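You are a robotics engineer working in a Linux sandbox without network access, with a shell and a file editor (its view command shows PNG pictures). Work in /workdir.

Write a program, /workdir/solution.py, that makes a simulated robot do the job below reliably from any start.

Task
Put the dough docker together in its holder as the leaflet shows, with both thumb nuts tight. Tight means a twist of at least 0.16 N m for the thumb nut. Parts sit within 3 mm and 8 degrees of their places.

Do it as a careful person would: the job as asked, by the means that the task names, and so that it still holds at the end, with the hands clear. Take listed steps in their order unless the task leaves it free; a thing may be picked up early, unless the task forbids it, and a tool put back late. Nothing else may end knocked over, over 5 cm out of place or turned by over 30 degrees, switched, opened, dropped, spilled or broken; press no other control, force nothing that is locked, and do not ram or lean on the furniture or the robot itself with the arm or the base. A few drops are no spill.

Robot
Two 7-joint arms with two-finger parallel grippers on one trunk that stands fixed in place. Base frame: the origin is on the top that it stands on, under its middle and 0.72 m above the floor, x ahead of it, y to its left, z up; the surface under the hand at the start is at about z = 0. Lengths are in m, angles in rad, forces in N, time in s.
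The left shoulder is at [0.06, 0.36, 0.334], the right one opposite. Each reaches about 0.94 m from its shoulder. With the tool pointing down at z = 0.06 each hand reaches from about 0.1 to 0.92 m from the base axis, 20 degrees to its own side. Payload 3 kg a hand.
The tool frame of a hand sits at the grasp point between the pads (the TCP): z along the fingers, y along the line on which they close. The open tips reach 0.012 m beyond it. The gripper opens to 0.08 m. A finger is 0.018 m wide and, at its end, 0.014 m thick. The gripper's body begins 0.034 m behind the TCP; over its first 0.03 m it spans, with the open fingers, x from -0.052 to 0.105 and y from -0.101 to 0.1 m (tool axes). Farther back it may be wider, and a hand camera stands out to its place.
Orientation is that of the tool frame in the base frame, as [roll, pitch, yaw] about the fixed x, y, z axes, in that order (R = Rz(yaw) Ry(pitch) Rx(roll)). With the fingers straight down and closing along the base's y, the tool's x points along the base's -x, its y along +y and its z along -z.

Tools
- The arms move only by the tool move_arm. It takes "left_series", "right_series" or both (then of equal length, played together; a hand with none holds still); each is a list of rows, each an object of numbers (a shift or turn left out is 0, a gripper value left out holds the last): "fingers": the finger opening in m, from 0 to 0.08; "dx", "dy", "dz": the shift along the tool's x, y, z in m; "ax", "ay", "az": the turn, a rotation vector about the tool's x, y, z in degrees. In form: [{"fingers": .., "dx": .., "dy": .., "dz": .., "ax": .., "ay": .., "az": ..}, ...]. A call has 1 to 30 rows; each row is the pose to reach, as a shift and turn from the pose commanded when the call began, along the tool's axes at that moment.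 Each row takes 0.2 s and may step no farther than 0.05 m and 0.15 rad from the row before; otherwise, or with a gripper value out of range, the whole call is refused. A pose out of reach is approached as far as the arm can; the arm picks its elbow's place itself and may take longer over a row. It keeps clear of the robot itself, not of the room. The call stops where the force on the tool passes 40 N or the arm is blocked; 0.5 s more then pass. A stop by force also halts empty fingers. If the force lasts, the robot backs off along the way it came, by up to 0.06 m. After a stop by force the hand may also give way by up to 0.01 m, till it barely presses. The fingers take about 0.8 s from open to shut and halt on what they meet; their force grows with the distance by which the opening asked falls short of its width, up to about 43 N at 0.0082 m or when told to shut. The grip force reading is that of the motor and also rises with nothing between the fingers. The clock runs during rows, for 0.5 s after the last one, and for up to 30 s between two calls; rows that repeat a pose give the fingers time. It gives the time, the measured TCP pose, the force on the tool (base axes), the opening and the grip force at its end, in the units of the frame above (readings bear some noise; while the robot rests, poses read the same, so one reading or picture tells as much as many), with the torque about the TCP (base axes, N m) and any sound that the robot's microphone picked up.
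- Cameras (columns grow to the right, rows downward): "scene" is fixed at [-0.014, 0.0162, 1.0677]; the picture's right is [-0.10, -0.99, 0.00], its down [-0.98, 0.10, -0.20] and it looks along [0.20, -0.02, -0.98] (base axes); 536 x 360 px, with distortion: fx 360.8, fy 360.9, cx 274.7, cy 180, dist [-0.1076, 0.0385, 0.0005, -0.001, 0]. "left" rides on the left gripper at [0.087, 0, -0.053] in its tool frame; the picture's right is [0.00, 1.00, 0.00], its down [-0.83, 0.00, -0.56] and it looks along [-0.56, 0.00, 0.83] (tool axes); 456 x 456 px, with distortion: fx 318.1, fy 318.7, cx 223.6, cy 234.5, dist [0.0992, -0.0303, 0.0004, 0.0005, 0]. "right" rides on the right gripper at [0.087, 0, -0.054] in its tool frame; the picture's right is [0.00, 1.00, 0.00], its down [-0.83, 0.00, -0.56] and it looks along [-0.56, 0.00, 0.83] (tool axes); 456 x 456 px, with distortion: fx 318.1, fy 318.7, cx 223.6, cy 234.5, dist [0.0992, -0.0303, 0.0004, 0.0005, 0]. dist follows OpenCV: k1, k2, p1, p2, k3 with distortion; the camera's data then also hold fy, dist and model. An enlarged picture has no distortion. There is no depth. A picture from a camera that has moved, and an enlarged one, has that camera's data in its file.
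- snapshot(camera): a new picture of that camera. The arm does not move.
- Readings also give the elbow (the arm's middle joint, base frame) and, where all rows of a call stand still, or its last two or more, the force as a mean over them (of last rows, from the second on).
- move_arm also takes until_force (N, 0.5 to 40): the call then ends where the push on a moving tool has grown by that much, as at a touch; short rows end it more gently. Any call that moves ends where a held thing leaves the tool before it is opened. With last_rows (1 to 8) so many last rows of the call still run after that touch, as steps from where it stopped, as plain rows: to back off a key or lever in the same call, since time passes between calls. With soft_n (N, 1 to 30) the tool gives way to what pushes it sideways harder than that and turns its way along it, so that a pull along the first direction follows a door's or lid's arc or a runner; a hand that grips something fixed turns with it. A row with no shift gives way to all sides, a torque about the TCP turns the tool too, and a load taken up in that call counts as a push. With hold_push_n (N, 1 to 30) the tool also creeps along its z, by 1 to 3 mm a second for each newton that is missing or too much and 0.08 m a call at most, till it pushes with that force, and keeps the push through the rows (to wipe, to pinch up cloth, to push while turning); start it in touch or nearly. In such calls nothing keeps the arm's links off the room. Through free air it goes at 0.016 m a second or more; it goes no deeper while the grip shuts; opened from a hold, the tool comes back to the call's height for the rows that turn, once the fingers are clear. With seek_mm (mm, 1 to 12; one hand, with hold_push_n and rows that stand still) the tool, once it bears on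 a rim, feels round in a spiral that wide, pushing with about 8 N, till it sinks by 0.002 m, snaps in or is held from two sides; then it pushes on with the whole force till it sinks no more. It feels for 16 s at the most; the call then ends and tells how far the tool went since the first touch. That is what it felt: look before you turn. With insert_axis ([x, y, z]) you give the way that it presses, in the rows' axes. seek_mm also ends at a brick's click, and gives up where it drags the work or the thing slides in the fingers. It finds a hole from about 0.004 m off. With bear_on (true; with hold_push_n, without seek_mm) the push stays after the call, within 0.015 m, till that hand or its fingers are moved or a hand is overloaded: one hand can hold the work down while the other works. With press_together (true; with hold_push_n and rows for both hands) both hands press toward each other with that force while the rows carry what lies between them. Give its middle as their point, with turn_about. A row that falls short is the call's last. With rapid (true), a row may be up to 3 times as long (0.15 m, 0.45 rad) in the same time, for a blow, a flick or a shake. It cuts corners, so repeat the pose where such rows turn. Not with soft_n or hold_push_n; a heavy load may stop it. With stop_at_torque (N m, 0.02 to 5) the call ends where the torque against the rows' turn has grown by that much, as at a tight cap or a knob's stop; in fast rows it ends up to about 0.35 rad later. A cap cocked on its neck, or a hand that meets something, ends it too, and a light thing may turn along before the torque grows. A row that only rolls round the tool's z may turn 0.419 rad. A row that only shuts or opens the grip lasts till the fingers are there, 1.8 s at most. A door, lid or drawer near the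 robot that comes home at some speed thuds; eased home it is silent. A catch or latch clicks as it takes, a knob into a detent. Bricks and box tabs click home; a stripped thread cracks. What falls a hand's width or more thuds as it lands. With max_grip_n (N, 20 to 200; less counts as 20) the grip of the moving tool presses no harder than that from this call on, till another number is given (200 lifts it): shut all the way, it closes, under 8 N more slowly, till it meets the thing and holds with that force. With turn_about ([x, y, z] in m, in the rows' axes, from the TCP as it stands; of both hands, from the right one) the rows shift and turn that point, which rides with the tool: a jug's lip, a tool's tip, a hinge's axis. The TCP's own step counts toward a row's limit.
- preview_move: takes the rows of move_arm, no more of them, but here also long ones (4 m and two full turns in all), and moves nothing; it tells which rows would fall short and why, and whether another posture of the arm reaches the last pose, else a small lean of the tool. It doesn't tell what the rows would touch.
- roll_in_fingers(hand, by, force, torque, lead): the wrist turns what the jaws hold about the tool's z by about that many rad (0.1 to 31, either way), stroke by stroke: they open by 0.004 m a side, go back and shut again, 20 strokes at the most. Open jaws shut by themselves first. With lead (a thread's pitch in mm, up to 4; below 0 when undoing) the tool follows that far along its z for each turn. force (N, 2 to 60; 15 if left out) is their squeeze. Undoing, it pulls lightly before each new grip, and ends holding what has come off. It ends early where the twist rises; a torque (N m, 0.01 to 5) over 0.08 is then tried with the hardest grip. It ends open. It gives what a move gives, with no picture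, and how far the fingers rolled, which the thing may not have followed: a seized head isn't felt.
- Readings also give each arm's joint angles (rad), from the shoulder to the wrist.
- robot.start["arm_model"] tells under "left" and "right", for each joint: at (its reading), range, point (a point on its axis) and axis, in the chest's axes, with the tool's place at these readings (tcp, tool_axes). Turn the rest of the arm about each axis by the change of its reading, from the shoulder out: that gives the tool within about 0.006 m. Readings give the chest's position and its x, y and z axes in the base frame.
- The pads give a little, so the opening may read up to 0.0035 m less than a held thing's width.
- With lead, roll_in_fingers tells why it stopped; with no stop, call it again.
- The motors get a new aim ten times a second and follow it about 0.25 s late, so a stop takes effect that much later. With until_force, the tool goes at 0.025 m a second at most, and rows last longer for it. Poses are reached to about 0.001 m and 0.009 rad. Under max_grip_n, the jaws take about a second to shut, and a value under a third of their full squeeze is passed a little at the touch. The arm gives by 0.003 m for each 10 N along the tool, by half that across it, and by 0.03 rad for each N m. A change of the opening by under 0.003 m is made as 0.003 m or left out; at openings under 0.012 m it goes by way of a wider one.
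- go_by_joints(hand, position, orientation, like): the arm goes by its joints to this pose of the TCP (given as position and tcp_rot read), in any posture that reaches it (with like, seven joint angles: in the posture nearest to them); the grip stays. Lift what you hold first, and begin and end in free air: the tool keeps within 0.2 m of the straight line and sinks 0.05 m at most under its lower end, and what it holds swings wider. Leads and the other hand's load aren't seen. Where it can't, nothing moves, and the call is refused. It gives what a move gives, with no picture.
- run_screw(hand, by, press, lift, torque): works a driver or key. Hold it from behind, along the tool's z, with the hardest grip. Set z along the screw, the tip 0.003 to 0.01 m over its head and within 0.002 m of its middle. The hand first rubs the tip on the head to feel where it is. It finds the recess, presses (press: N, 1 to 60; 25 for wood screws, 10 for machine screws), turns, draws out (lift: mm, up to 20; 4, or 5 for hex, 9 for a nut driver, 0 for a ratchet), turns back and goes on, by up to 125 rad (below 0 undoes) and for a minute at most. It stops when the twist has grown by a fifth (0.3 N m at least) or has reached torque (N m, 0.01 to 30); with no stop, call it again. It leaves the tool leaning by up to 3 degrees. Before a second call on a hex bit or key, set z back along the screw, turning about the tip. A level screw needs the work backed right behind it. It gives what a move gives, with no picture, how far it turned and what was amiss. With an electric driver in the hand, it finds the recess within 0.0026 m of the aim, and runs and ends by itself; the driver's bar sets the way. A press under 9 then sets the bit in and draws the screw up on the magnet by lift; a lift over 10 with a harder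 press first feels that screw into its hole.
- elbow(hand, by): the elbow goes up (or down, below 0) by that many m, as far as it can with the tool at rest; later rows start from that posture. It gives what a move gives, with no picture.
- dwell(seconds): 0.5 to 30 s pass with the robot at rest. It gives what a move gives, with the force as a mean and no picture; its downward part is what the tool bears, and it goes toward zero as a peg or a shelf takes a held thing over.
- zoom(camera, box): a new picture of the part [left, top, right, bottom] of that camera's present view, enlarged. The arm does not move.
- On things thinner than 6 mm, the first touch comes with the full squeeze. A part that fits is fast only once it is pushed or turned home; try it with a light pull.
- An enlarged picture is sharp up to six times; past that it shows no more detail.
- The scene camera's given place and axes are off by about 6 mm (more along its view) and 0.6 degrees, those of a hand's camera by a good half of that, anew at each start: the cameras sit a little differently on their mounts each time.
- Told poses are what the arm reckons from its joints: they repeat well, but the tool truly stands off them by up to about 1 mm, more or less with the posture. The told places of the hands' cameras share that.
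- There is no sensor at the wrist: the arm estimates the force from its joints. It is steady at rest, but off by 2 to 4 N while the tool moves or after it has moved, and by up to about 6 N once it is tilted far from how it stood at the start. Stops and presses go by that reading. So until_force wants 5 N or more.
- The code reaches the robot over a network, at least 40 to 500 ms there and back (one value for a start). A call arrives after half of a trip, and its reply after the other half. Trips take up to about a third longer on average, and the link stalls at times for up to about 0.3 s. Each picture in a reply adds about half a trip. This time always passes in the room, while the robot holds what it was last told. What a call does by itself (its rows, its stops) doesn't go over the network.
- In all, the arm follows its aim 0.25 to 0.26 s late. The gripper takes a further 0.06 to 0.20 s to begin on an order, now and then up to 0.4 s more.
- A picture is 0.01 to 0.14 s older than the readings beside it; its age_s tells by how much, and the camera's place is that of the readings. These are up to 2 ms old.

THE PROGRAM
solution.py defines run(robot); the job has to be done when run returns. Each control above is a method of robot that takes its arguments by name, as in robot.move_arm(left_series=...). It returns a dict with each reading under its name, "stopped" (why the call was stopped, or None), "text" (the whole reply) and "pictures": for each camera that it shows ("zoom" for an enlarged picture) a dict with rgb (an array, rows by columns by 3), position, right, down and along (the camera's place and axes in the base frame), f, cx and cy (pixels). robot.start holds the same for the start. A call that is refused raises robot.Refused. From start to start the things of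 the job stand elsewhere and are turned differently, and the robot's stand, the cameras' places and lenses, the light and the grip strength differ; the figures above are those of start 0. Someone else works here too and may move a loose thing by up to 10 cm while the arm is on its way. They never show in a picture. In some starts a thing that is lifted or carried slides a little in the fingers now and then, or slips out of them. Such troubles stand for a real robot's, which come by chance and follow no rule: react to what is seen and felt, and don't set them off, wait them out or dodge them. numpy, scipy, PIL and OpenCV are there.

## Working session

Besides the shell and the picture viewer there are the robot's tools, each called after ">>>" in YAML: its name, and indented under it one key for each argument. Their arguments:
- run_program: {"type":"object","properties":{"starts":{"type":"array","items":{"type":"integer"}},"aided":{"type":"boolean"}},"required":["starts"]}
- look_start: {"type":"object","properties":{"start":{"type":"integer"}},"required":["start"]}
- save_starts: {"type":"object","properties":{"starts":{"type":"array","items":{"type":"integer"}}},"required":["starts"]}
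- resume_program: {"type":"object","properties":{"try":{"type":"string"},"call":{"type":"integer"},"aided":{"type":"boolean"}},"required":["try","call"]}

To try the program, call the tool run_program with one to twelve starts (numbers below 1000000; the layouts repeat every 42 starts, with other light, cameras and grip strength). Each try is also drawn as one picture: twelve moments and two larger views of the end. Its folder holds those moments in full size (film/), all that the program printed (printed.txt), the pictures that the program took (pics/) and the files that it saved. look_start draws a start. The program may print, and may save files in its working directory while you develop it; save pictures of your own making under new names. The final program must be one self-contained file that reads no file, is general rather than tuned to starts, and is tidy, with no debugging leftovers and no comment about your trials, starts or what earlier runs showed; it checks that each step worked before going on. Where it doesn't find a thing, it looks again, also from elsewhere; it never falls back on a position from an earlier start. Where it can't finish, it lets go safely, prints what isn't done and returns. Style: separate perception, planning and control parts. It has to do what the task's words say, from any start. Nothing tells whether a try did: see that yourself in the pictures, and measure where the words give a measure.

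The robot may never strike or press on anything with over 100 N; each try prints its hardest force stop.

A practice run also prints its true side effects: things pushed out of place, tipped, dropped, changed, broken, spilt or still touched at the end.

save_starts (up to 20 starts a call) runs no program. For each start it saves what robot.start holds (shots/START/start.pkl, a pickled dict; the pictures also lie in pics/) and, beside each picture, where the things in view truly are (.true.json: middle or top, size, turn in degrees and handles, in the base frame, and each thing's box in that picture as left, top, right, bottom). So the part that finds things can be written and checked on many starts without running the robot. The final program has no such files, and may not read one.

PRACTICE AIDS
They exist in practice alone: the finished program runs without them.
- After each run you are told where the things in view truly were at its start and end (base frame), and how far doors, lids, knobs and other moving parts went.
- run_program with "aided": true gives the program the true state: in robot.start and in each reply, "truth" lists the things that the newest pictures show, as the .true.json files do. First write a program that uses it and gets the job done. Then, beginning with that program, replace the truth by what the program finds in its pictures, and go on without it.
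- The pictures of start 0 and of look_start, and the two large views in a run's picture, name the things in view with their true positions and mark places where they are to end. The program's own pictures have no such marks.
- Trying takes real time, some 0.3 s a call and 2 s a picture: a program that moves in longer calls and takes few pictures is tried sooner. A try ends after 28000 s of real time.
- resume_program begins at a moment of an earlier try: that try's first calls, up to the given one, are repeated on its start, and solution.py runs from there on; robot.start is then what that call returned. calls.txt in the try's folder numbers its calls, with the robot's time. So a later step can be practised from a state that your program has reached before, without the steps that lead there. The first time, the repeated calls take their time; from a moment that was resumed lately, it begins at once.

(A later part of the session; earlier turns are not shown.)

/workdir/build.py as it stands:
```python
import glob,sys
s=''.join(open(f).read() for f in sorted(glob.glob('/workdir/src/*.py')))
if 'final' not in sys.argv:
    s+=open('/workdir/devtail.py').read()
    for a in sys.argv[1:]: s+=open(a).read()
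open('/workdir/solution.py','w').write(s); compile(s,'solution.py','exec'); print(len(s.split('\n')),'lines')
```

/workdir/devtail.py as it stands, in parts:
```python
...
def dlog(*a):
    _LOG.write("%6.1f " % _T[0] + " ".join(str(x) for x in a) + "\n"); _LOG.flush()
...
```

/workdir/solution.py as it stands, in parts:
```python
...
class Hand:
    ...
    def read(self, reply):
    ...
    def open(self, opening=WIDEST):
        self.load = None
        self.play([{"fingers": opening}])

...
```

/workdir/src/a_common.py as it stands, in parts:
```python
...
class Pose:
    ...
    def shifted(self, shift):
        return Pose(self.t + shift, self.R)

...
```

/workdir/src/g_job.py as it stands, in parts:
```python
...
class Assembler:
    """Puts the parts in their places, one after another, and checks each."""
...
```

```bash
cd /workdir && for s in 16 28 30 31 32 33 36; do echo "== $s: put_down $(grep -c '>> put_down' runs/031_start$s/dev.log) slide $(grep -c '>> slide' runs/031_start$s/dev.log) search $(grep -c '>> search' runs/031_start$s/dev.log) lowerFalse $(grep -c '<< lower False' runs/031_start$s/dev.log) refused $(grep -c REFUSED runs/031_start$s/dev.log) stops $(grep -c 'stopped' runs/031_start$s/dev.log) best $(grep -c '<< best_way' runs/031_start$s/dev.log)"; done; grep -n "<< best_way\|>> put_down\|>> slide\|>> search\|STRAY" runs/031_start30/dev.log | cut -c1-170 | head -50
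```

```text
== 16: put_down 4 slide 8 search 0 lowerFalse 0 refused 0 stops 3 best 32
== 28: put_down 0 slide 1 search 1 lowerFalse 0 refused 0 stops 4 best 20
== 30: put_down 1 slide 1 search 0 lowerFalse 0 refused 0 stops 2 best 19
== 31: put_down 0 slide 0 search 0 lowerFalse 0 refused 0 stops 2 best 16
== 32: put_down 2 slide 2 search 0 lowerFalse 0 refused 0 stops 5 best 23
== 33: put_down 4 slide 0 search 2 lowerFalse 0 refused 0 stops 5 best 25
== 36: put_down 1 slide 0 search 0 lowerFalse 0 refused 0 stops 4 best 18
88: 116.8 << best_way collar [351.1, -252.9, 9.0] y-0.1 l0.0 -> left [351.1, -252.9, 13.5] h-0.0 t0.0 o37 w25 cost 0.26 None
123: 190.4 << best_way wheel [124.0, -1.0, 9.0] y2.1 l0.0 -> right [129.3, -3.4, 15.3] h47.1 t14.0 o80 w57 cost 1.12 None
168: 248.1 << best_way spacer [281.6, -124.1, 10.0] y0.0 l0.0 -> left [282.6, -125.8, 15.3] h-60.0 t14.0 o34 w22 cost 0.65 None
208: 301.7 << best_way wheel [245.8, 133.6, 9.0] y4.3 l0.0 -> right [245.8, 133.6, 13.5] h-10.7 t0.0 o69 w57 cost 0.26 None
248: 351.1 << best_way spacer [205.7, -107.3, 10.0] y0.1 l0.0 -> left [205.7, -107.3, 13.5] h-0.0 t0.0 o34 w22 cost 0.01 None
291: 404.3 << best_way wheel [394.0, 149.4, 9.0] y9.0 l0.0 -> left [394.0, 149.4, 13.5] h-6.0 t0.0 o69 w57 cost 0.21 None
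338: 461.1 << best_way spacer [256.5, -190.7, 10.0] y0.0 l0.0 -> left [256.5, -190.7, 13.5] h-0.0 t0.0 o34 w22 cost 0.07 None
405: 556.9 << best_way wheel [86.3, -115.5, 9.0] y0.4 l0.0 -> left [52.5, -96.3, 17.0] h-29.6 t40.0 o0 w0 cost 0.04 [ 0.06959079 -0.03946039  0.        ]
413: 604.4 >> slide []
424: 627.2 << best_way wheel [154.4, -157.2, 9.0] y-2.8 l0.0 -> left [156.3, -156.8, 15.3] h12.2 t14.0 o69 w57 cost 0.46 None
464: 670.2 << best_way spacer [156.0, 204.3, 10.0] y0.0 l0.0 -> right [156.0, 204.3, 13.5] h105.0 t0.0 o34 w22 cost 0.17 None
509: 728.6 << best_way wheel [521.0, 76.1, 9.0] y5.3 l0.0 -> left [521.0, 76.1, 13.5] h-69.7 t0.0 o69 w57 cost 0.09 None
552: 783.2 << best_way spacer [445.3, -306.9, 10.0] y-0.0 l0.0 -> right [445.3, -306.9, 13.5] h-0.0 t0.0 o34 w22 cost 0.26 None
592: 831.9 << best_way wheel [584.3, 189.0, 9.0] y14.8 l0.0 -> left [584.3, 189.0, 13.5] h-0.2 t0.0 o69 w57 cost 0.00 None
631: 878.1 << best_way collar [486.2, 157.9, 9.0] y-0.0 l0.0 -> left [486.2, 157.9, 13.5] h-0.0 t0.0 o37 w25 cost 0.00 None
669: 915.5 << best_way plate [436.2, -103.8, 9.0] y37.4 l0.0 -> left [426.1, -136.7, 16.4] h-142.6 t30.0 o80 w28 cost 2.48 None
676: 937.0 >> put_down []
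685: 957.7 << best_way plate [445.8, 119.6, 9.0] y-179.6 l0.0 -> left [445.8, 119.6, 13.5] h0.4 t0.0 o40 w28 cost 0.06 None
690: 961.3 << best_way plate [438.4, 118.6, 9.0] y-1.9 l0.0 -> left [438.4, 118.6, 13.5] h-1.9 t0.0 o40 w28 cost 0.09 None
722: 993.9 << best_way nut [350.5, -152.0, 16.0] y0.1 l0.0 -> left [350.5, -152.0, 17.0] h120.0 t0.0 o38 w26 cost 0.49 None
869:1180.6 << best_way nut [295.4, -331.3, 16.0] y0.0 l0.0 -> left [297.4, -331.3, 18.8] h-0.0 t14.0 o38 w26 cost 0.81 None
```

```bash
cd /workdir && grep -n -B8 -A3 ">> search" runs/031_start28/dev.log | cut -c1-200; grep -n "<< best_way\|>> put_down\|>> slide\|>> search\|STRAY\|news" runs/031_start33/dev.log | cut -c1-200 | tail -26; grep -h "stopped" runs/031_start3[236]/dev.log | cut -c1-190
```

```text
91- 129.6 #82 move r [321.1, -31.5, 280.4] h-15.1 t-0.5 w79.9 F [1.4, 0.4, 0.8] Mz 0.12 q [0.75, -0.33, 0.15, 2.56, 0.05, 0.9, 1.12]   
92- 132.1 #83 go_b r [498.2, -400.5, 344.5] h-49.7 t-0.3 w79.9 F [0.6, 2.6, 1.7] Mz 0.03 q [-0.19, -0.34, 0.09, 2.4, 0.03, 1.07, 0.75]   
93- 135.3 #84 go_b r [264.4, -749.3, 412.5] h-84.7 t-0.2 w79.9 F [1.0, 0.0, 1.7] Mz 0.02 q [-1.17, -0.38, 0.07, 2.26, 0.03, 1.26, 0.37]   
94- 137.8 #85 go_b r [-180.0, -774.5, 480.0] h-120.1 t-0.0 w79.9 F [1.4, -1.4, 1.3] Mz 0.09 q [-2.03, -0.26, -0.05, 1.97, -0.01, 1.43, 0.01]   
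95- 140.6 #86 go_b l [301.0, 728.4, 429.9] h79.9 t-0.4 w79.9 F [-0.8, 0.1, -1.2] Mz -0.03 q [-0.97, -0.38, -0.01, 2.22, -0.01, 1.3, 0.41]   
96- 143.5 #87 go_b l [497.2, 312.8, 362.6] h39.9 t-0.4 w79.9 F [-1.4, -0.2, -1.1] Mz -0.04 q [0.13, -0.35, -0.02, 2.36, -0.02, 1.13, 0.82]   
97- 146.8 #88 go_b l [303.2, -271.6, 280.0] h-0.0 t0.0 w79.9 F [-1.1, -0.7, -1.7] Mz 0.01 q [1.2, 0.44, 0.0, 1.6, -0.0, 1.11, 1.2]   
98- 146.8 news [('nut', 0.85, '[412.7, -261.6, 16.0] y0.0 l0.0')] gone [('collar', '[416.8, -261.2, 9.0] y-0.1 l0.0')]
99: 146.8 >> search ['collar']
100- 150.5 #90 go_b l [490.4, -20.4, 375.0] h-0.1 t15.1 w79.9 F [-0.2, -1.8, -1.2] Mz 0.0 q [0.65, 0.18, 0.02, 1.69, 0.16, 1.48, 0.64]   
101- 151.8 #92 move l [534.1, -19.1, 377.0] h-0.2 t15.1 w79.9 F [-1.5, -1.7, -1.8] Mz 0.01 q [0.62, 0.3, 0.01, 1.52, 0.15, 1.53, 0.6]   
102- 153.3 #94 move l [490.3, 24.2, 374.7] h0.5 t14.7 w79.9 F [-0.9, -0.3, -0.8] Mz -0.02 q [0.6, 0.09, 0.0, 1.81, 0.15, 1.45, 0.58]   
424: 456.8 << best_way spacer [465.5, -169.6, 10.0] y-0.0 l0.0 -> right [465.5, -169.6, 13.5] h-15.0 t0.0 o34 w22 cost 0.03 None
459: 483.9 << best_way wheel [554.6, 66.7, 9.0] y7.1 l0.0 -> left [554.6, 66.7, 13.5] h-97.9 t0.0 o69 w57 cost 0.19 None
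499: 527.9 << best_way spacer [419.9, -291.6, 10.0] y0.1 l0.0 -> left [419.9, -291.6, 13.5] h-0.0 t0.0 o34 w22 cost 0.39 None
537: 562.2 << best_way wheel [513.5, 181.2, 9.0] y9.3 l0.0 -> left [513.5, 181.2, 13.5] h-5.7 t0.0 o69 w57 cost 0.01 None
572: 589.7 << best_way collar [267.2, -364.8, 9.0] y0.0 l0.0 -> right [272.8, -364.8, 16.4] h-0.0 t44.0 o37 w25 cost 1.36 None
583: 634.2 >> put_down []
592: 652.7 << best_way collar [350.4, -340.2, 9.0] y-0.2 l0.0 -> left [350.4, -340.2, 13.5] h-0.0 t0.0 o37 w25 cost 0.42 None
630: 692.0 << best_way plate [275.0, -121.3, 9.0] y12.6 l0.0 -> left [250.3, -126.8, 14.9] h12.6 t-10.0 o40 w28 cost 2.24 None
637: 706.6 >> put_down []
646: 725.5 << best_way plate [494.3, 140.3, 9.0] y0.3 l0.0 -> left [494.3, 140.3, 13.5] h0.3 t0.0 o40 w28 cost 0.00 None
677: 751.0 << best_way nut [179.8, -201.2, 16.0] y-0.1 l0.0 -> left [179.8, -201.2, 17.0] h-90.0 t0.0 o38 w26 cost 0.44 None
688: 772.7 news [('nut', 0.89, '[242.7, -210.6, 16.0] y-0.2 l0.0')] gone []
690: 772.7 << best_way nut [242.7, -210.6, 16.0] y-0.2 l0.0 -> left [242.7, -210.6, 17.0] h-0.0 t0.0 o38 w26 cost 0.10 None
698: 788.8 << best_way nut ASTRAY [242.2, -212.5, 1.8] y0.6 l179.5 -> left [242.7, -212.6, 16.4] h165.0 t-30.0 o38 w26 cost 10.20 None
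704: 833.0 >> search ['nut']
721: 873.0 news [('nut', 0.94, '[243.4, -212.6, 16.0] y0.2 l0.0')] gone []
724: 873.0 << best_way nut [243.4, -212.6, 16.0] y0.2 l0.0 -> left [243.4, -212.6, 17.0] h-0.0 t0.0 o38 w26 cost 0.10 None
736: 900.2 << best_way nut ASTRAY [242.2, -212.5, 1.7] y0.5 l179.5 -> left [242.5, -212.8, 16.4] h135.0 t-30.0 o38 w26 cost 10.23 None
742: 945.6 >> put_down []
752: 968.0 << best_way nut ASTRAY [339.6, 139.6, 15.3] y-100.1 l101.3 -> right [346.9, 139.8, 19.8] h-0.0 t-30.0 o38 w26 cost 2.71 None
764: 997.1 >> search ['nut']
791:1062.3 STRAY nut [594, 596, 598, 600] spot [0.348, 0.159, 0.012] -> 0.59 [0.349, 0.158, 0.013] lean 90 truth [('mb nut', [0.349, 0.158, 0.013], 90)]
794:1062.3 << best_way nut ASTRAY [341.1, 157.7, 12.7] y107.1 l90.3 -> right [348.5, 158.2, 16.4] h5.0 t-30.0 o38 w26 cost 1.76 None
806:1103.0 >> put_down []
817:1125.4 << best_way nut [329.2, 139.3, 16.0] y-0.0 l0.0 -> right [329.2, 139.3, 17.0] h-0.0 t0.0 o38 w26 cost 0.13 None
989:1285.4 << best_way nut [295.8, -225.8, 16.0] y0.0 l0.0 -> left [295.8, -225.8, 17.0] h-0.0 t0.0 o38 w26 cost 0.16 None
 369.4 #236 move l [244.1, 40.7, 169.5] h-0.0 t29.6 w0.0 F [1.2, -1.7, 0.9] Mz 0.06 q [0.76, -0.06, 0.13, 2.59, 0.48, 1.01, 0.55]  stopped in row 10 (left hand): the held thing left the tool
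 415.9 #266 move l [286.8, 114.5, 222.3] h-100.1 t13.9 w39.8 F [-0.6, 0.7, 1.3] Mz 0.09 q [1.03, -0.4, -0.13, 2.77, -0.29, 0.96, -0.65]  stopped in row 6 (left hand): the held thing left the
 730.4 #447 move l [330.6, -130.7, 176.0] h0.4 t-0.1 w24.8 F [-1.1, -1.1, 0.2] Mz 0.18 q [1.05, 0.25, 0.02, 2.18, -0.0, 0.71, 1.08] {'until_force': 8} stopped in row 3 (left hand): the force
 906.2 #564 move l [412.4, 24.2, 20.3] h-119.9 t-24.2 w24.7 F [0.4, -0.1, 1.6] Mz 0.09 q [0.22, 0.55, 0.48, 2.38, 0.7, 0.28, -2.13] {'until_force': 6} stopped in row 5 (left hand): the force
 935.8 #582 move l [280.1, -130.4, 176.2] h0.8 t-0.1 w24.8 F [1.6, 0.2, 1.9] Mz 0.18 q [1.08, 0.2, 0.07, 2.26, -0.02, 0.68, 1.18] {'until_force': 8} stopped in row 3 (left hand): the force o
 380.7 #236 move r [280.0, -30.2, 157.1] h15.4 t0.8 w56.3 F [0.2, 0.2, -0.1] Mz 0.07 q [0.88, -0.11, 0.1, 2.73, 0.05, 0.53, 0.68] {'until_force': 8} stopped in row 3 (right hand): the force 
 385.1 #241 move r [280.6, -30.8, 157.5] h15.6 t0.8 w56.3 F [-0.8, 0.6, 0.5] Mz 0.12 q [0.88, -0.11, 0.1, 2.73, 0.05, 0.53, 0.67] {'until_force': 8} stopped in row 3 (right hand): the force 
 770.1 #467 move l [180.8, -200.9, 213.0] h-90.2 t0.0 w0.6 F [2.1, -0.8, 0.3] Mz 0.05 q [1.12, 0.23, 0.25, 2.1, -0.08, 0.82, -0.16]  stopped in row 6 (left hand): the held thing left the too
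1147.5 #636 move r [331.7, -29.9, 177.3] h0.5 t-0.4 w25.2 F [0.0, 0.6, 0.2] Mz 0.1 q [0.9, -0.09, -0.02, 2.63, -0.01, 0.59, 0.88] {'until_force': 8} stopped in row 3 (right hand): the force 
1325.5 #772 move l [280.3, -29.9, 176.0] h0.7 t-0.2 w25.5 F [0.8, 0.0, 0.4] Mz -0.02 q [1.0, -0.03, 0.05, 2.57, 0.0, 0.6, 1.07] {'until_force': 8} stopped in row 3 (left hand): the force on 
 548.1 #315 go_b r [284.5, 137.5, 287.9] h44.7 t-0.8 w35.1 F [-1.1, 0.5, 0.2] Mz 0.02 q [1.13, 0.04, 0.02, 2.15, -0.01, 0.95, 0.37]  stopped (right hand): the held thing left the tool; the c
 804.7 #453 move l [474.6, 120.1, 20.2] h-0.3 t30.2 w25.0 F [-0.3, 1.3, -1.0] Mz 0.13 q [0.34, 0.61, 0.11, 2.07, 0.19, 0.96, 0.3] {'until_force': 6} stopped in row 6 (left hand): the force o
 836.7 #474 move l [331.9, -29.5, 176.7] h-0.4 t-0.2 w25.4 F [0.0, 0.1, -0.6] Mz 0.18 q [0.92, 0.04, 0.04, 2.48, -0.0, 0.62, 0.96] {'until_force': 8} stopped in row 3 (left hand): the force 
1026.8 #617 move l [279.9, -29.3, 176.4] h-0.3 t-0.4 w25.4 F [-1.3, 0.4, -0.2] Mz 0.1 q [0.96, -0.03, 0.1, 2.57, -0.01, 0.61, 1.06] {'until_force': 8} stopped in row 3 (left hand): the force
```

```bash
cd /workdir && cat src/b_models.py src/c_vision.py
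```

```text
# ======================================================================================
# Perception: the shapes of the things
# ======================================================================================

def circle(radius, z, x=0.0, start=0.0, stop=2 * np.pi):
    """Points and tangents along a level circle or arc (mm)."""
    count = int((32 if radius < 4.2 else 48 if radius < 7.5 else 80) * (stop - start) / (2 * np.pi) + 0.5)
    a = start + (np.arange(count) + 0.5) * (stop - start) / count
    points = np.c_[x + radius * np.cos(a), radius * np.sin(a), np.full(count, z)]
    return points, np.c_[-np.sin(a), np.cos(a), np.zeros(count)]


def segment(start, stop, step=0.8):
    """Points and tangents along a straight edge (mm)."""
    start, stop = np.array(start, float), np.array(stop, float)
    length = np.linalg.norm(stop - start)
    count = max(2, int(length / step))
    points = start + np.outer((np.arange(count) + 0.5) / count, stop - start)
    return points, np.tile((stop - start) / length, (count, 1))


def flanks(start, stop, radii, eye, step=0.8):
    """The two outline edges of a cylinder or slim cone as seen from `eye` (mm)."""
    start, stop = np.array(start, float), np.array(stop, float)
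    side = np.cross(stop - start, eye - start)
    side /= np.linalg.norm(side) + 1e-9
    return [segment(start + s * radii[0] * side, stop + s * radii[1] * side, step) for s in (-1, 1)]


class Shape:
    """A solid that tells which of its edges an eye sees. Its own figures are in mm.

    It looks the same after a turn by `period` about its z axis, or after any turn if that is 0,
    and upside down too if it is `reversible`. Seen from above, a part covers all within `reach`
    of its x axis from `-half` to `half`.
    """
    yaws, period, reversible, half = (0.0,), 0.0, False, 0.0
    usual_score = 0.9

    @property
    def reach(self):
        return self.radius

    def curves(self, eye):
        raise NotImplementedError

    def contains(self, points):
        raise NotImplementedError

    def edges(self, eye):
        """Points (m) and tangents of the edges in sight of `eye` (m), in the shape's frame."""
        eye = np.asarray(eye) / MM
        points, tangents = (np.vstack(part) for part in zip(*self.curves(eye)))
        towards = eye - points
        towards /= np.linalg.norm(towards, axis=1, keepdims=True)
        probes = points[:, None] + np.geomspace(0.6, 50, 22)[:, None] * towards[:, None]
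        seen = ~self.contains(probes).any(axis=1)
        return points[seen] * MM, tangents[seen]


def in_tube(points, inner, outer, low, high, x=0.0, slack=0.15):
    radius, z = np.hypot(points[..., 0] - x, points[..., 1]), points[..., 2]
    return (radius > inner + slack) & (radius < outer - slack) & (z > low + slack) & (z < high - slack)


class Ring(Shape):
    """A chamfered ring. As with every part, the origin is the middle of its upper face."""
    reversible = True

    def __init__(self, radius, height, bore=5.5, mouth=1.0, bevel=0.5):
        self.radius, self.height, self.bore, self.mouth, self.bevel = radius, height, bore, mouth, bevel

    def curves(self, eye):
        r, h, b = self.radius, self.height, self.bevel
        return [circle(self.bore + self.mouth, 0), circle(self.bore, -self.mouth),
                circle(self.bore, self.mouth - h), circle(r - b, 0), circle(r, -b), circle(r, b - h),
                *flanks((0, 0, -b), (0, 0, b - h), (r, r), eye)]

    def contains(self, points):
        depth = -points[..., 2]
        inner = self.bore + np.maximum(0, self.mouth - depth)
        outer = self.radius - np.maximum(0, self.bevel - depth)
        return in_tube(points, inner, outer, -self.height, 0)


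class Wheel(Ring):
    """A hub with twelve pins, the first along x."""
    PITCH = np.pi / 6
    reach = 29.0
    PIN_RADII = (3.5, 1.7)
    yaws, period = np.arange(0, 30, 6) * DEG, PITCH
    usual_score = 0.76

    def curves(self, eye):
        r = self.radius
        found = [circle(self.bore, -self.mouth), circle(self.bore, -self.mouth),
                 circle(self.bore, self.mouth - self.height), circle(r - self.bevel, 0), circle(r, -self.bevel)]
        middle = np.array([0, 0, -self.height / 2])
        for a in np.arange(12) * self.PITCH:
            out = np.array([np.cos(a), np.sin(a), 0])
            found += flanks(middle + (r + 1) * out, middle + (self.reach - 1) * out, self.PIN_RADII, eye, 1.3)
        return found

    def contains(self, points):
        radius = np.hypot(points[..., 0], points[..., 1])
        off = wrap(np.arctan2(points[..., 1], points[..., 0]), self.PITCH)
        along = radius * np.cos(off)
        beside = np.hypot(radius * np.sin(off), points[..., 2] + self.height / 2)
        girth = np.interp(along, (self.radius + 1, self.reach - 1), self.PIN_RADII) - 0.5
        return super().contains(points) | ((along > self.radius) & (along < self.reach) & (beside < girth))


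class Nut(Shape):
    """A knurled head on a short neck."""
    radius, height, bore, face, head, neck = 12.9, 16.0, 3.3, 12.0, 11.7, 7.8

    def curves(self, eye):
        found = [circle(self.bore, 0), circle(self.bore, 0), circle(self.face, 0), circle(self.face, -self.head),
                 *flanks((0, 0, -1), (0, 0, 1 - self.head), (self.radius, self.radius), eye)]
        if eye[2] < 0.4 * np.linalg.norm(eye):
            found += [segment((x, y, -1), (x, y, 1 - self.head), 1.2) for x, y, _ in circle(self.radius, 0)[0][::5]]
            found += [circle(self.bore, -self.height), circle(self.neck, -self.height), circle(self.neck, -self.head - 0.3),
                      *flanks((0, 0, -self.head), (0, 0, -self.height), (self.neck, self.neck), eye, 0.4)]
        return found

    def contains(self, points):
        return in_tube(points, self.bore, np.where(points[..., 2] > -self.head, self.face, self.neck), -self.height, 0)


STUD_SPAN = 52.0
THREAD_LEAD = 1 * MM


class Plate(Shape):
    """The side plate, its two holes along x."""
    radius, height, bore, half = 14.0, 9.0, 3.55, STUD_SPAN / 2
    yaws, period, reversible = np.arange(0, 180, 7.5) * DEG, np.pi, True

    def curves(self, eye):
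        r, found = self.radius, []
        for s in (-1, 1):
            found += [circle(self.bore, 0, s * self.half)] * 2
            for z in (0, -self.height):
                found += [circle(r, z, s * self.half, -s * np.pi / 2, -s * np.pi / 2 + np.pi),
                          segment((-self.half, s * r, z), (self.half, s * r, z), 1.5)]
        return found

    def contains(self, points):
        x, y, z = np.abs(points[..., 0]), points[..., 1], points[..., 2]
        body = np.hypot(np.maximum(0, x - self.half), y) < self.radius - 0.15
        return body & (np.hypot(x - self.half, y) > self.bore + 0.15) & (z < -0.15) & (z > 0.15 - self.height)


class Stud(Shape):
    """The upper end of the axle or of the bridge post; the origin is the tip of its thread."""
    LENGTH = 19.0

    def __init__(self, radius, bevel, bare):
        self.radius, self.bevel, self.bare = radius, bevel, bare

    def curves(self, eye):
        r, top, b = self.radius, -self.LENGTH, self.bevel
        found = [circle(2, 0), circle(2, 0), *flanks((0, 0, 0), (0, 0, -2), (2, 3), eye, 0.5),
                 *flanks((0, 0, -2), (0, 0, max(top, -self.bare)), (3, 3), eye, 0.6)]
        if self.bare > self.LENGTH:
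            found += [circle(3, top + 0.3), circle(r - b, top), circle(r, top - b)]
        if self.bare > self.LENGTH + 3:
            found += flanks((0, 0, top - b), (0, 0, -self.bare), (r, r), eye)
        return found

    def contains(self, points):
        z = points[..., 2]
        shaft = self.radius - np.maximum(0, z + self.LENGTH + self.bevel)
        outer = np.where(z > -self.LENGTH, np.minimum(2.9, 2 - z / 2), shaft)
        return in_tube(points, -1, outer, -150, 0)


class Frame(Shape):
    """The tops of the axle and the bridge post; the origin is the axle's tip, x points to the handle.

    `bare` tells how far below their tips the two stand free.
    """

    def __init__(self, bare=(45.0, 40.0)):
        both = ((Stud(5.0, 0.6, bare[0]), np.zeros(3)), (Stud(9.0, 0.0, bare[1]), np.array([STUD_SPAN, 0, 0])))
        self.studs = [(stud, at) for stud, at in both if stud.bare > 0]

    def curves(self, eye):
        return [(points + at, tangents) for stud, at in self.studs for points, tangents in stud.curves(eye - at)]

    def contains(self, points):
        return np.any([stud.contains(points - at) for stud, at in self.studs], axis=0)


SHAPES = {"collar": Ring(12.5, 9.0), "spacer": Ring(11.0, 10.0), "wheel": Wheel(19.0, 9.0),
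          "plate": Plate(), "nut": Nut()}


def middle_of(shape, pose):
    return pose @ (-shape.height / 2 * MM * UP)


def half_rise(shape, pose):
    """How far a part at this pose reaches above and below its middle."""
    return (shape.height / 2 * abs(pose.R[2, 2]) + shape.reach * np.sin(pose.lean) + shape.half * abs(pose.R[2, 0])) * MM


def placed(shape, middle, R):
    """The pose of a part that has its middle at this point."""
    return Pose(middle + R[:, 2] * shape.height / 2 * MM, R)


def turned_over(shape, pose):
    return placed(shape, middle_of(shape, pose), pose.R * (1, -1, -1))


# ======================================================================================
# Perception: pictures, and fitting a shape to one
# ======================================================================================

class View:
    """An undistorted picture of a hand camera; `mount` corrects the camera's told pose."""

    def __init__(self, picture, mount):
        self.image = np.sqrt(np.asarray(picture["rgb"], np.float32) / 255 + 0.01)
        self.f = float(picture["f"])
        self.centre = np.array([picture["cx"], picture["cy"]], float)
        u, _, v = np.linalg.svd(np.c_[picture["right"], picture["down"], picture["along"]])
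        self.told = Pose(picture["position"], u @ v)
        self.camera = self.told @ mount
        self.size = np.array(self.image.shape[1::-1])
        self._slopes = {}

    def shrunk(self, times):
        """The same view with coarser pixels."""
        view = copy(self)
        view.image = cv2.resize(self.image, None, fx=1 / times, fy=1 / times, interpolation=cv2.INTER_AREA)
        view.f, view.centre, view.size = self.f / times, (self.centre + 0.5) / times - 0.5, self.size // times
        view._slopes = {}
        return view

    def project(self, points, camera=None):
        local = (camera or self.camera).inverse() @ points
        return self.centre + self.f * local[..., :2] / np.maximum(local[..., 2:], 1e-3)

    def pixel_size(self, point):
        return (self.camera.inverse() @ point)[2] / self.f

    def inside(self, pixels, border=2):
        return np.all((pixels >= border) & (pixels <= self.size - 1 - border), axis=-1)

    def rays(self, pixels):
        flat = (np.asarray(pixels, float) - self.centre) / self.f
        return np.concatenate([flat, np.ones_like(flat[..., :1])], axis=-1) @ self.camera.R.T

    def on_level(self, pixels, z):
        """Where the sight lines of pixels meet the level plane at height z."""
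        rays = self.rays(pixels)
        return self.camera.t + rays * (z - self.camera.t[2]) / rays[..., 2:]

    def plane_map(self, z):
        """The homography from (x, y) on the level plane at height z to pixels."""
        lens = np.array([[self.f, 0, self.centre[0]], [0, self.f, self.centre[1]], [0, 0, 1]])
        world = self.camera.inverse()
        return lens @ np.c_[world.R[:, :2], world @ (z * UP)]

    @cached_property
    def tints(self):
        """Redness, blueness and brightness of each pixel as logarithms, against those of the grey top."""
        logs = 2 * np.log(cv2.GaussianBlur(self.image, (0, 0), 0.7))
        tints = np.dstack([logs[..., 0] - logs[..., 1], logs[..., 2] - logs[..., 1], logs.mean(axis=2)])
        some = tints[::4, ::4].reshape(-1, 3)
        chroma = np.hypot(some[:, 0], some[:, 1])
        return tints - np.median(some[chroma <= np.quantile(chroma, 0.7)], axis=0)

    def slopes(self, blur):
        if blur not in self._slopes:
            self._slopes[blur] = Slopes(self.image, blur)
        return self._slopes[blur]


def sample(image, pixels):
    pixels = np.asarray(pixels, np.float32).reshape(len(pixels), -1, 2)
    return cv2.remap(image, pixels, None, cv2.INTER_LINEAR, borderMode=cv2.BORDER_CONSTANT)


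class Slopes:
    """The colour gradients of a picture.

    `field` holds each pixel's edge direction as a doubled angle, near unit length on any clear
    edge and near zero in grain, so that it depends on neither light nor the sign of the contrast.
    """

    def __init__(self, image, blur, valid=None):
        smooth = cv2.GaussianBlur(image, (0, 0), blur)
        self.dx, self.dy = (cv2.Scharr(smooth, cv2.CV_32F, *order, scale=blur / 32) for order in ((1, 0), (0, 1)))
        xx, yy, xy = ((a * b).sum(axis=2) for a, b in ((self.dx, self.dx), (self.dy, self.dy), (self.dx, self.dy)))
        energy = xx + yy
        self.grain = 8 * float(np.quantile(energy if valid is None else energy[valid], 0.3)) + 2e-5
        self.field = np.dstack([xx - yy, 2 * xy]) / (energy + self.grain)[..., None]

    def agreement(self, pixels, normals):
        """How well the picture's edges run like a model's: 1 at best, about 0 by chance."""
        return (sample(self.field, pixels)[:, 0] * doubled(normals)).sum(axis=1)

    def nearest_edges(self, pixels, normals, reach):
        """For each point, the offset of the likeliest edge along its normal, and a weight."""
        steps = np.arange(-np.ceil(reach) - 1, np.ceil(reach) + 2)
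        probes = pixels[:, None] + steps[:, None] * normals[:, None]
        dx, dy = sample(self.dx, probes), sample(self.dy, probes)
        nx, ny = normals[:, 0, None, None], normals[:, 1, None, None]
        across, along = ((dx * nx + dy * ny) ** 2).sum(axis=2), ((dy * nx - dx * ny) ** 2).sum(axis=2)
        before, here, after = (np.sqrt(across[:, i:len(steps) - 2 + i]) for i in range(3))
        clear = (across / (across + 4 * along + self.grain))[:, 1:-1] * ((here >= before) & (here > after))
        best = np.argmax(clear * here ** 0.3 * np.exp(-0.5 * (steps[1:-1] / (0.6 * reach)) ** 2), axis=1)
        before, here, after, weight = (a[np.arange(len(best)), best] for a in (before, here, after, clear))
        fraction = 0.5 * (after - before) / np.maximum(2 * here - before - after, 1e-9)
        return steps[1:-1][best] + np.clip(fraction, -0.5, 0.5), weight


def doubled(normals):
    return np.c_[normals[:, 0] ** 2 - normals[:, 1] ** 2, 2 * normals[:, 0] * normals[:, 1]]


def outline(view, shape, pose):
    """The shape's edge points in the picture: their places in space, pixels and unit normals."""
    if shape.reversible and (view.camera.t - middle_of(shape, pose)) @ pose.R[:, 2] < 0:
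        pose = turned_over(shape, pose)
    points, tangents = shape.edges(pose.inverse() @ view.camera.t)
    points, tangents = pose @ points, tangents @ pose.R.T
    pixels = view.project(points)
    along = view.project(points + 1e-4 * tangents) - pixels
    normals = along[:, ::-1] * (-1, 1) / (np.linalg.norm(along, axis=1, keepdims=True) + 1e-12)
    return points, pixels, normals


def match_map(field, pixels, normals, anchor):
    """The mean agreement of an outline, for its anchor put on each pixel of an edge field."""
    offsets = pixels - anchor
    low = np.minimum(np.floor(offsets.min(axis=0)), 0).astype(int)
    size = np.maximum(np.floor(offsets.max(axis=0)), 0).astype(int) - low + 2
    corner = np.floor(offsets).astype(int)
    part = offsets - corner
    kernel = np.zeros((size[1], size[0], 2), np.float32)
    for step in ((0, 0), (0, 1), (1, 0), (1, 1)):
        share = np.prod(np.where(step, part, 1 - part), axis=1, keepdims=True)
        column, row = (corner + step - low).T
        np.add.at(kernel, (row, column), share * doubled(normals) / len(pixels))
    return sum(cv2.filter2D(np.ascontiguousarray(field[..., i]), -1, kernel[..., i], anchor=tuple((-low).tolist()),
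                            borderType=cv2.BORDER_CONSTANT) for i in range(2))


@dataclass
class Fit:
    pose: Pose
    score: float


def fit_score(view, shape, pose, blur=1.5):
    _, pixels, normals = outline(view, shape, pose)
    return float(view.slopes(blur).agreement(pixels, normals).mean())


def refine(view, shape, pose, prior, spread, reaches=(6, 4, 3, 2, 2), blur=1.5):
    """Draws a pose onto the picture's edges; `spread` (3 shifts, 3 turns) ties it to `prior`."""
    for reach in reaches:
        points, pixels, normals = outline(view, shape, pose)
        offsets, weights = view.slopes(blur).nearest_edges(pixels, normals, reach)
        weights = weights * view.inside(pixels, reach + 2) * 40 / len(points)
        moves = [np.broadcast_to(axis, points.shape) for axis in np.eye(3)]
        moves += [np.cross(axis, points - pose.t) for axis in np.eye(3)]
        jacobian = np.array([((view.project(points + 1e-5 * m) - pixels) * normals).sum(axis=1) for m in moves]).T / 1e-5
        drift = np.r_[pose.t - prior.t, turn_vector(pose.R @ prior.R.T)]
        stiffness = np.diag(np.asarray(spread, float) ** -2)
        step = np.zeros(6)
        for _ in range(4):
            trust = weights / (1 + ((offsets - jacobian @ step) / (0.35 * reach)) ** 2)
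            weighted = jacobian.T * trust
            step = np.linalg.solve(weighted @ jacobian + stiffness, weighted @ offsets - stiffness @ drift)
        pose = pose.turned(step[3:]).shifted(step[:3])
    return Fit(pose, fit_score(view, shape, pose, blur))


def locate(view, shape, guesses, radius, spread, tries=3):
    """The best fit of a shape within `radius` (level, as seen) of any of the guessed poses."""
    pixel = view.pixel_size(guesses[0].t)
    shrink = int(np.clip(round(0.25 * MM / pixel), 1, 3))
    field = Slopes(cv2.resize(view.image, None, fx=1 / shrink, fy=1 / shrink, interpolation=cv2.INTER_AREA), 1.0).field
    grid = np.dstack(np.meshgrid(np.arange(field.shape[1]), np.arange(field.shape[0]))) * shrink + (shrink - 1) / 2
    starts = []
    for guess in guesses:
        _, pixels, normals = outline(view, shape, guess)
        anchor = view.project(guess.t)
        scores = match_map(field, pixels / shrink, normals, anchor / shrink)
        scores[np.linalg.norm(grid - anchor, axis=2) > radius / pixel + shrink] = -1
        peaks = (scores == cv2.dilate(scores, np.ones((3, 3), np.uint8))) & (scores > max(0.75 * scores.max(), -1))
        starts += [(score, guess, spot) for score, spot in zip(scores[peaks], grid[peaks])]
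    fits = [Fit(guesses[0], -1.0)]
    for _, guess, spot in sorted(starts, key=lambda start: -start[0])[:tries]:
        moved = Pose(view.on_level(spot, guess.t[2]), guess.R)
        fits.append(refine(view, shape, moved, moved, spread))
    return max(fits, key=lambda fit: fit.score)


def find_frame(view, shape, guess, rough):
    """A fit of the frame near a guess that is good or `rough`; its score is that of the stud that fits worse."""
    yaws = np.arange(-12, 13, 3) * DEG if rough else (0.0,)
    for radius in (0.025, 0.012) if rough else (0.012,):
        middle = guess @ np.array([STUD_SPAN * MM / 2, 0, 0])
        guesses = [guess.turned(yaw * UP, middle) for yaw in yaws]
        guess = locate(view, shape, guesses, radius, (0.01, 0.01, 0.004, 0.02, 0.02, 0.1)).pose
    return Fit(guess, min(fit_score(view, stud, guess @ Pose(at * MM)) for stud, at in shape.studs))


def calibrate(views, frames):
    """The mount of a camera and the frame's pose, from single fits of the frame in several views."""
    marks = np.array([[x, 0, z] for x in (0, STUD_SPAN) for z in (0, -Stud.LENGTH)]) * MM
    seen = [view.project(frame @ marks) for view, frame in zip(views, frames)]

    def poses(x):
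        return Pose(x[:3], turn(x[3:6])), frames[0].turned(x[9:]).shifted(x[6:9])

    def misses(x):
        mount, frame = poses(x)
        off = [(view.project(frame @ marks, view.told @ mount) - pixels).ravel() * view.pixel_size(frame.t) / (0.2 * MM)
               for view, pixels in zip(views, seen)]
        return np.concatenate(off + [x[:3] / (4 * MM), x[3:6] / (0.4 * DEG)])

    solved = least_squares(misses, np.zeros(12), loss="soft_l1", x_scale=1e-3)
    return *poses(solved.x), 0.2 * MM * float(np.median(np.abs(solved.fun[:-6])))
```

```bash
cd /workdir && python3 build.py final && python3 - <<'E'
import ast,re,collections
s=open('solution.py').read(); t=ast.parse(s)
names=collections.Counter(re.findall(r'\b\w+\b',s))
defs=set()
for n in ast.walk(t):
    if isinstance(n,(ast.FunctionDef,ast.ClassDef)): defs.add(n.name)
    if isinstance(n,ast.Name) and isinstance(n.ctx,ast.Store): defs.add(n.id)
    if isinstance(n,ast.Attribute) and isinstance(n.ctx,ast.Store): defs.add(n.attr)
    if isinstance(n,ast.alias): defs.add(n.asname or n.name)
    if isinstance(n,ast.arg): defs.add(n.arg)
print('unused',[d for d in defs if names[d]<2])
L=s.split('\n'); print([sum(len(l)>k for l in L) for k in (100,110,120,125,130,135)], max(map(len,L)))
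E
python3 build.py
```

```text
2177 lines
unused ['__matmul__']
[225, 120, 46, 23, 5, 0] 135
2288 lines
```

```bash
cd /workdir && python3 - <<'E'
import pickle
s=pickle.load(open('shots/2/start.pkl','rb')); p=list(s['left_position'])
open('hook_f.py','w').write('''
_put_on1 = Assembler.put_on
def _put_on(self, kind, stud, phase=0.0):
    b = self.bench
    if len(b.to_do) == 13 and np.allclose(b.hands["left"].robot.start["left_position"], %r, atol=1e-3):
        b.frame = b.frame.shifted((0.0, -0.04, 0)); dlog("HOOK frame shifted")
    return _put_on1(self, kind, stud, phase)
Assembler.put_on = _put_on
''' % p); print(p)
E
python3 build.py hook_f.py
```

```text
[0.5778, 0.1813, 0.4072]
2296 lines
```

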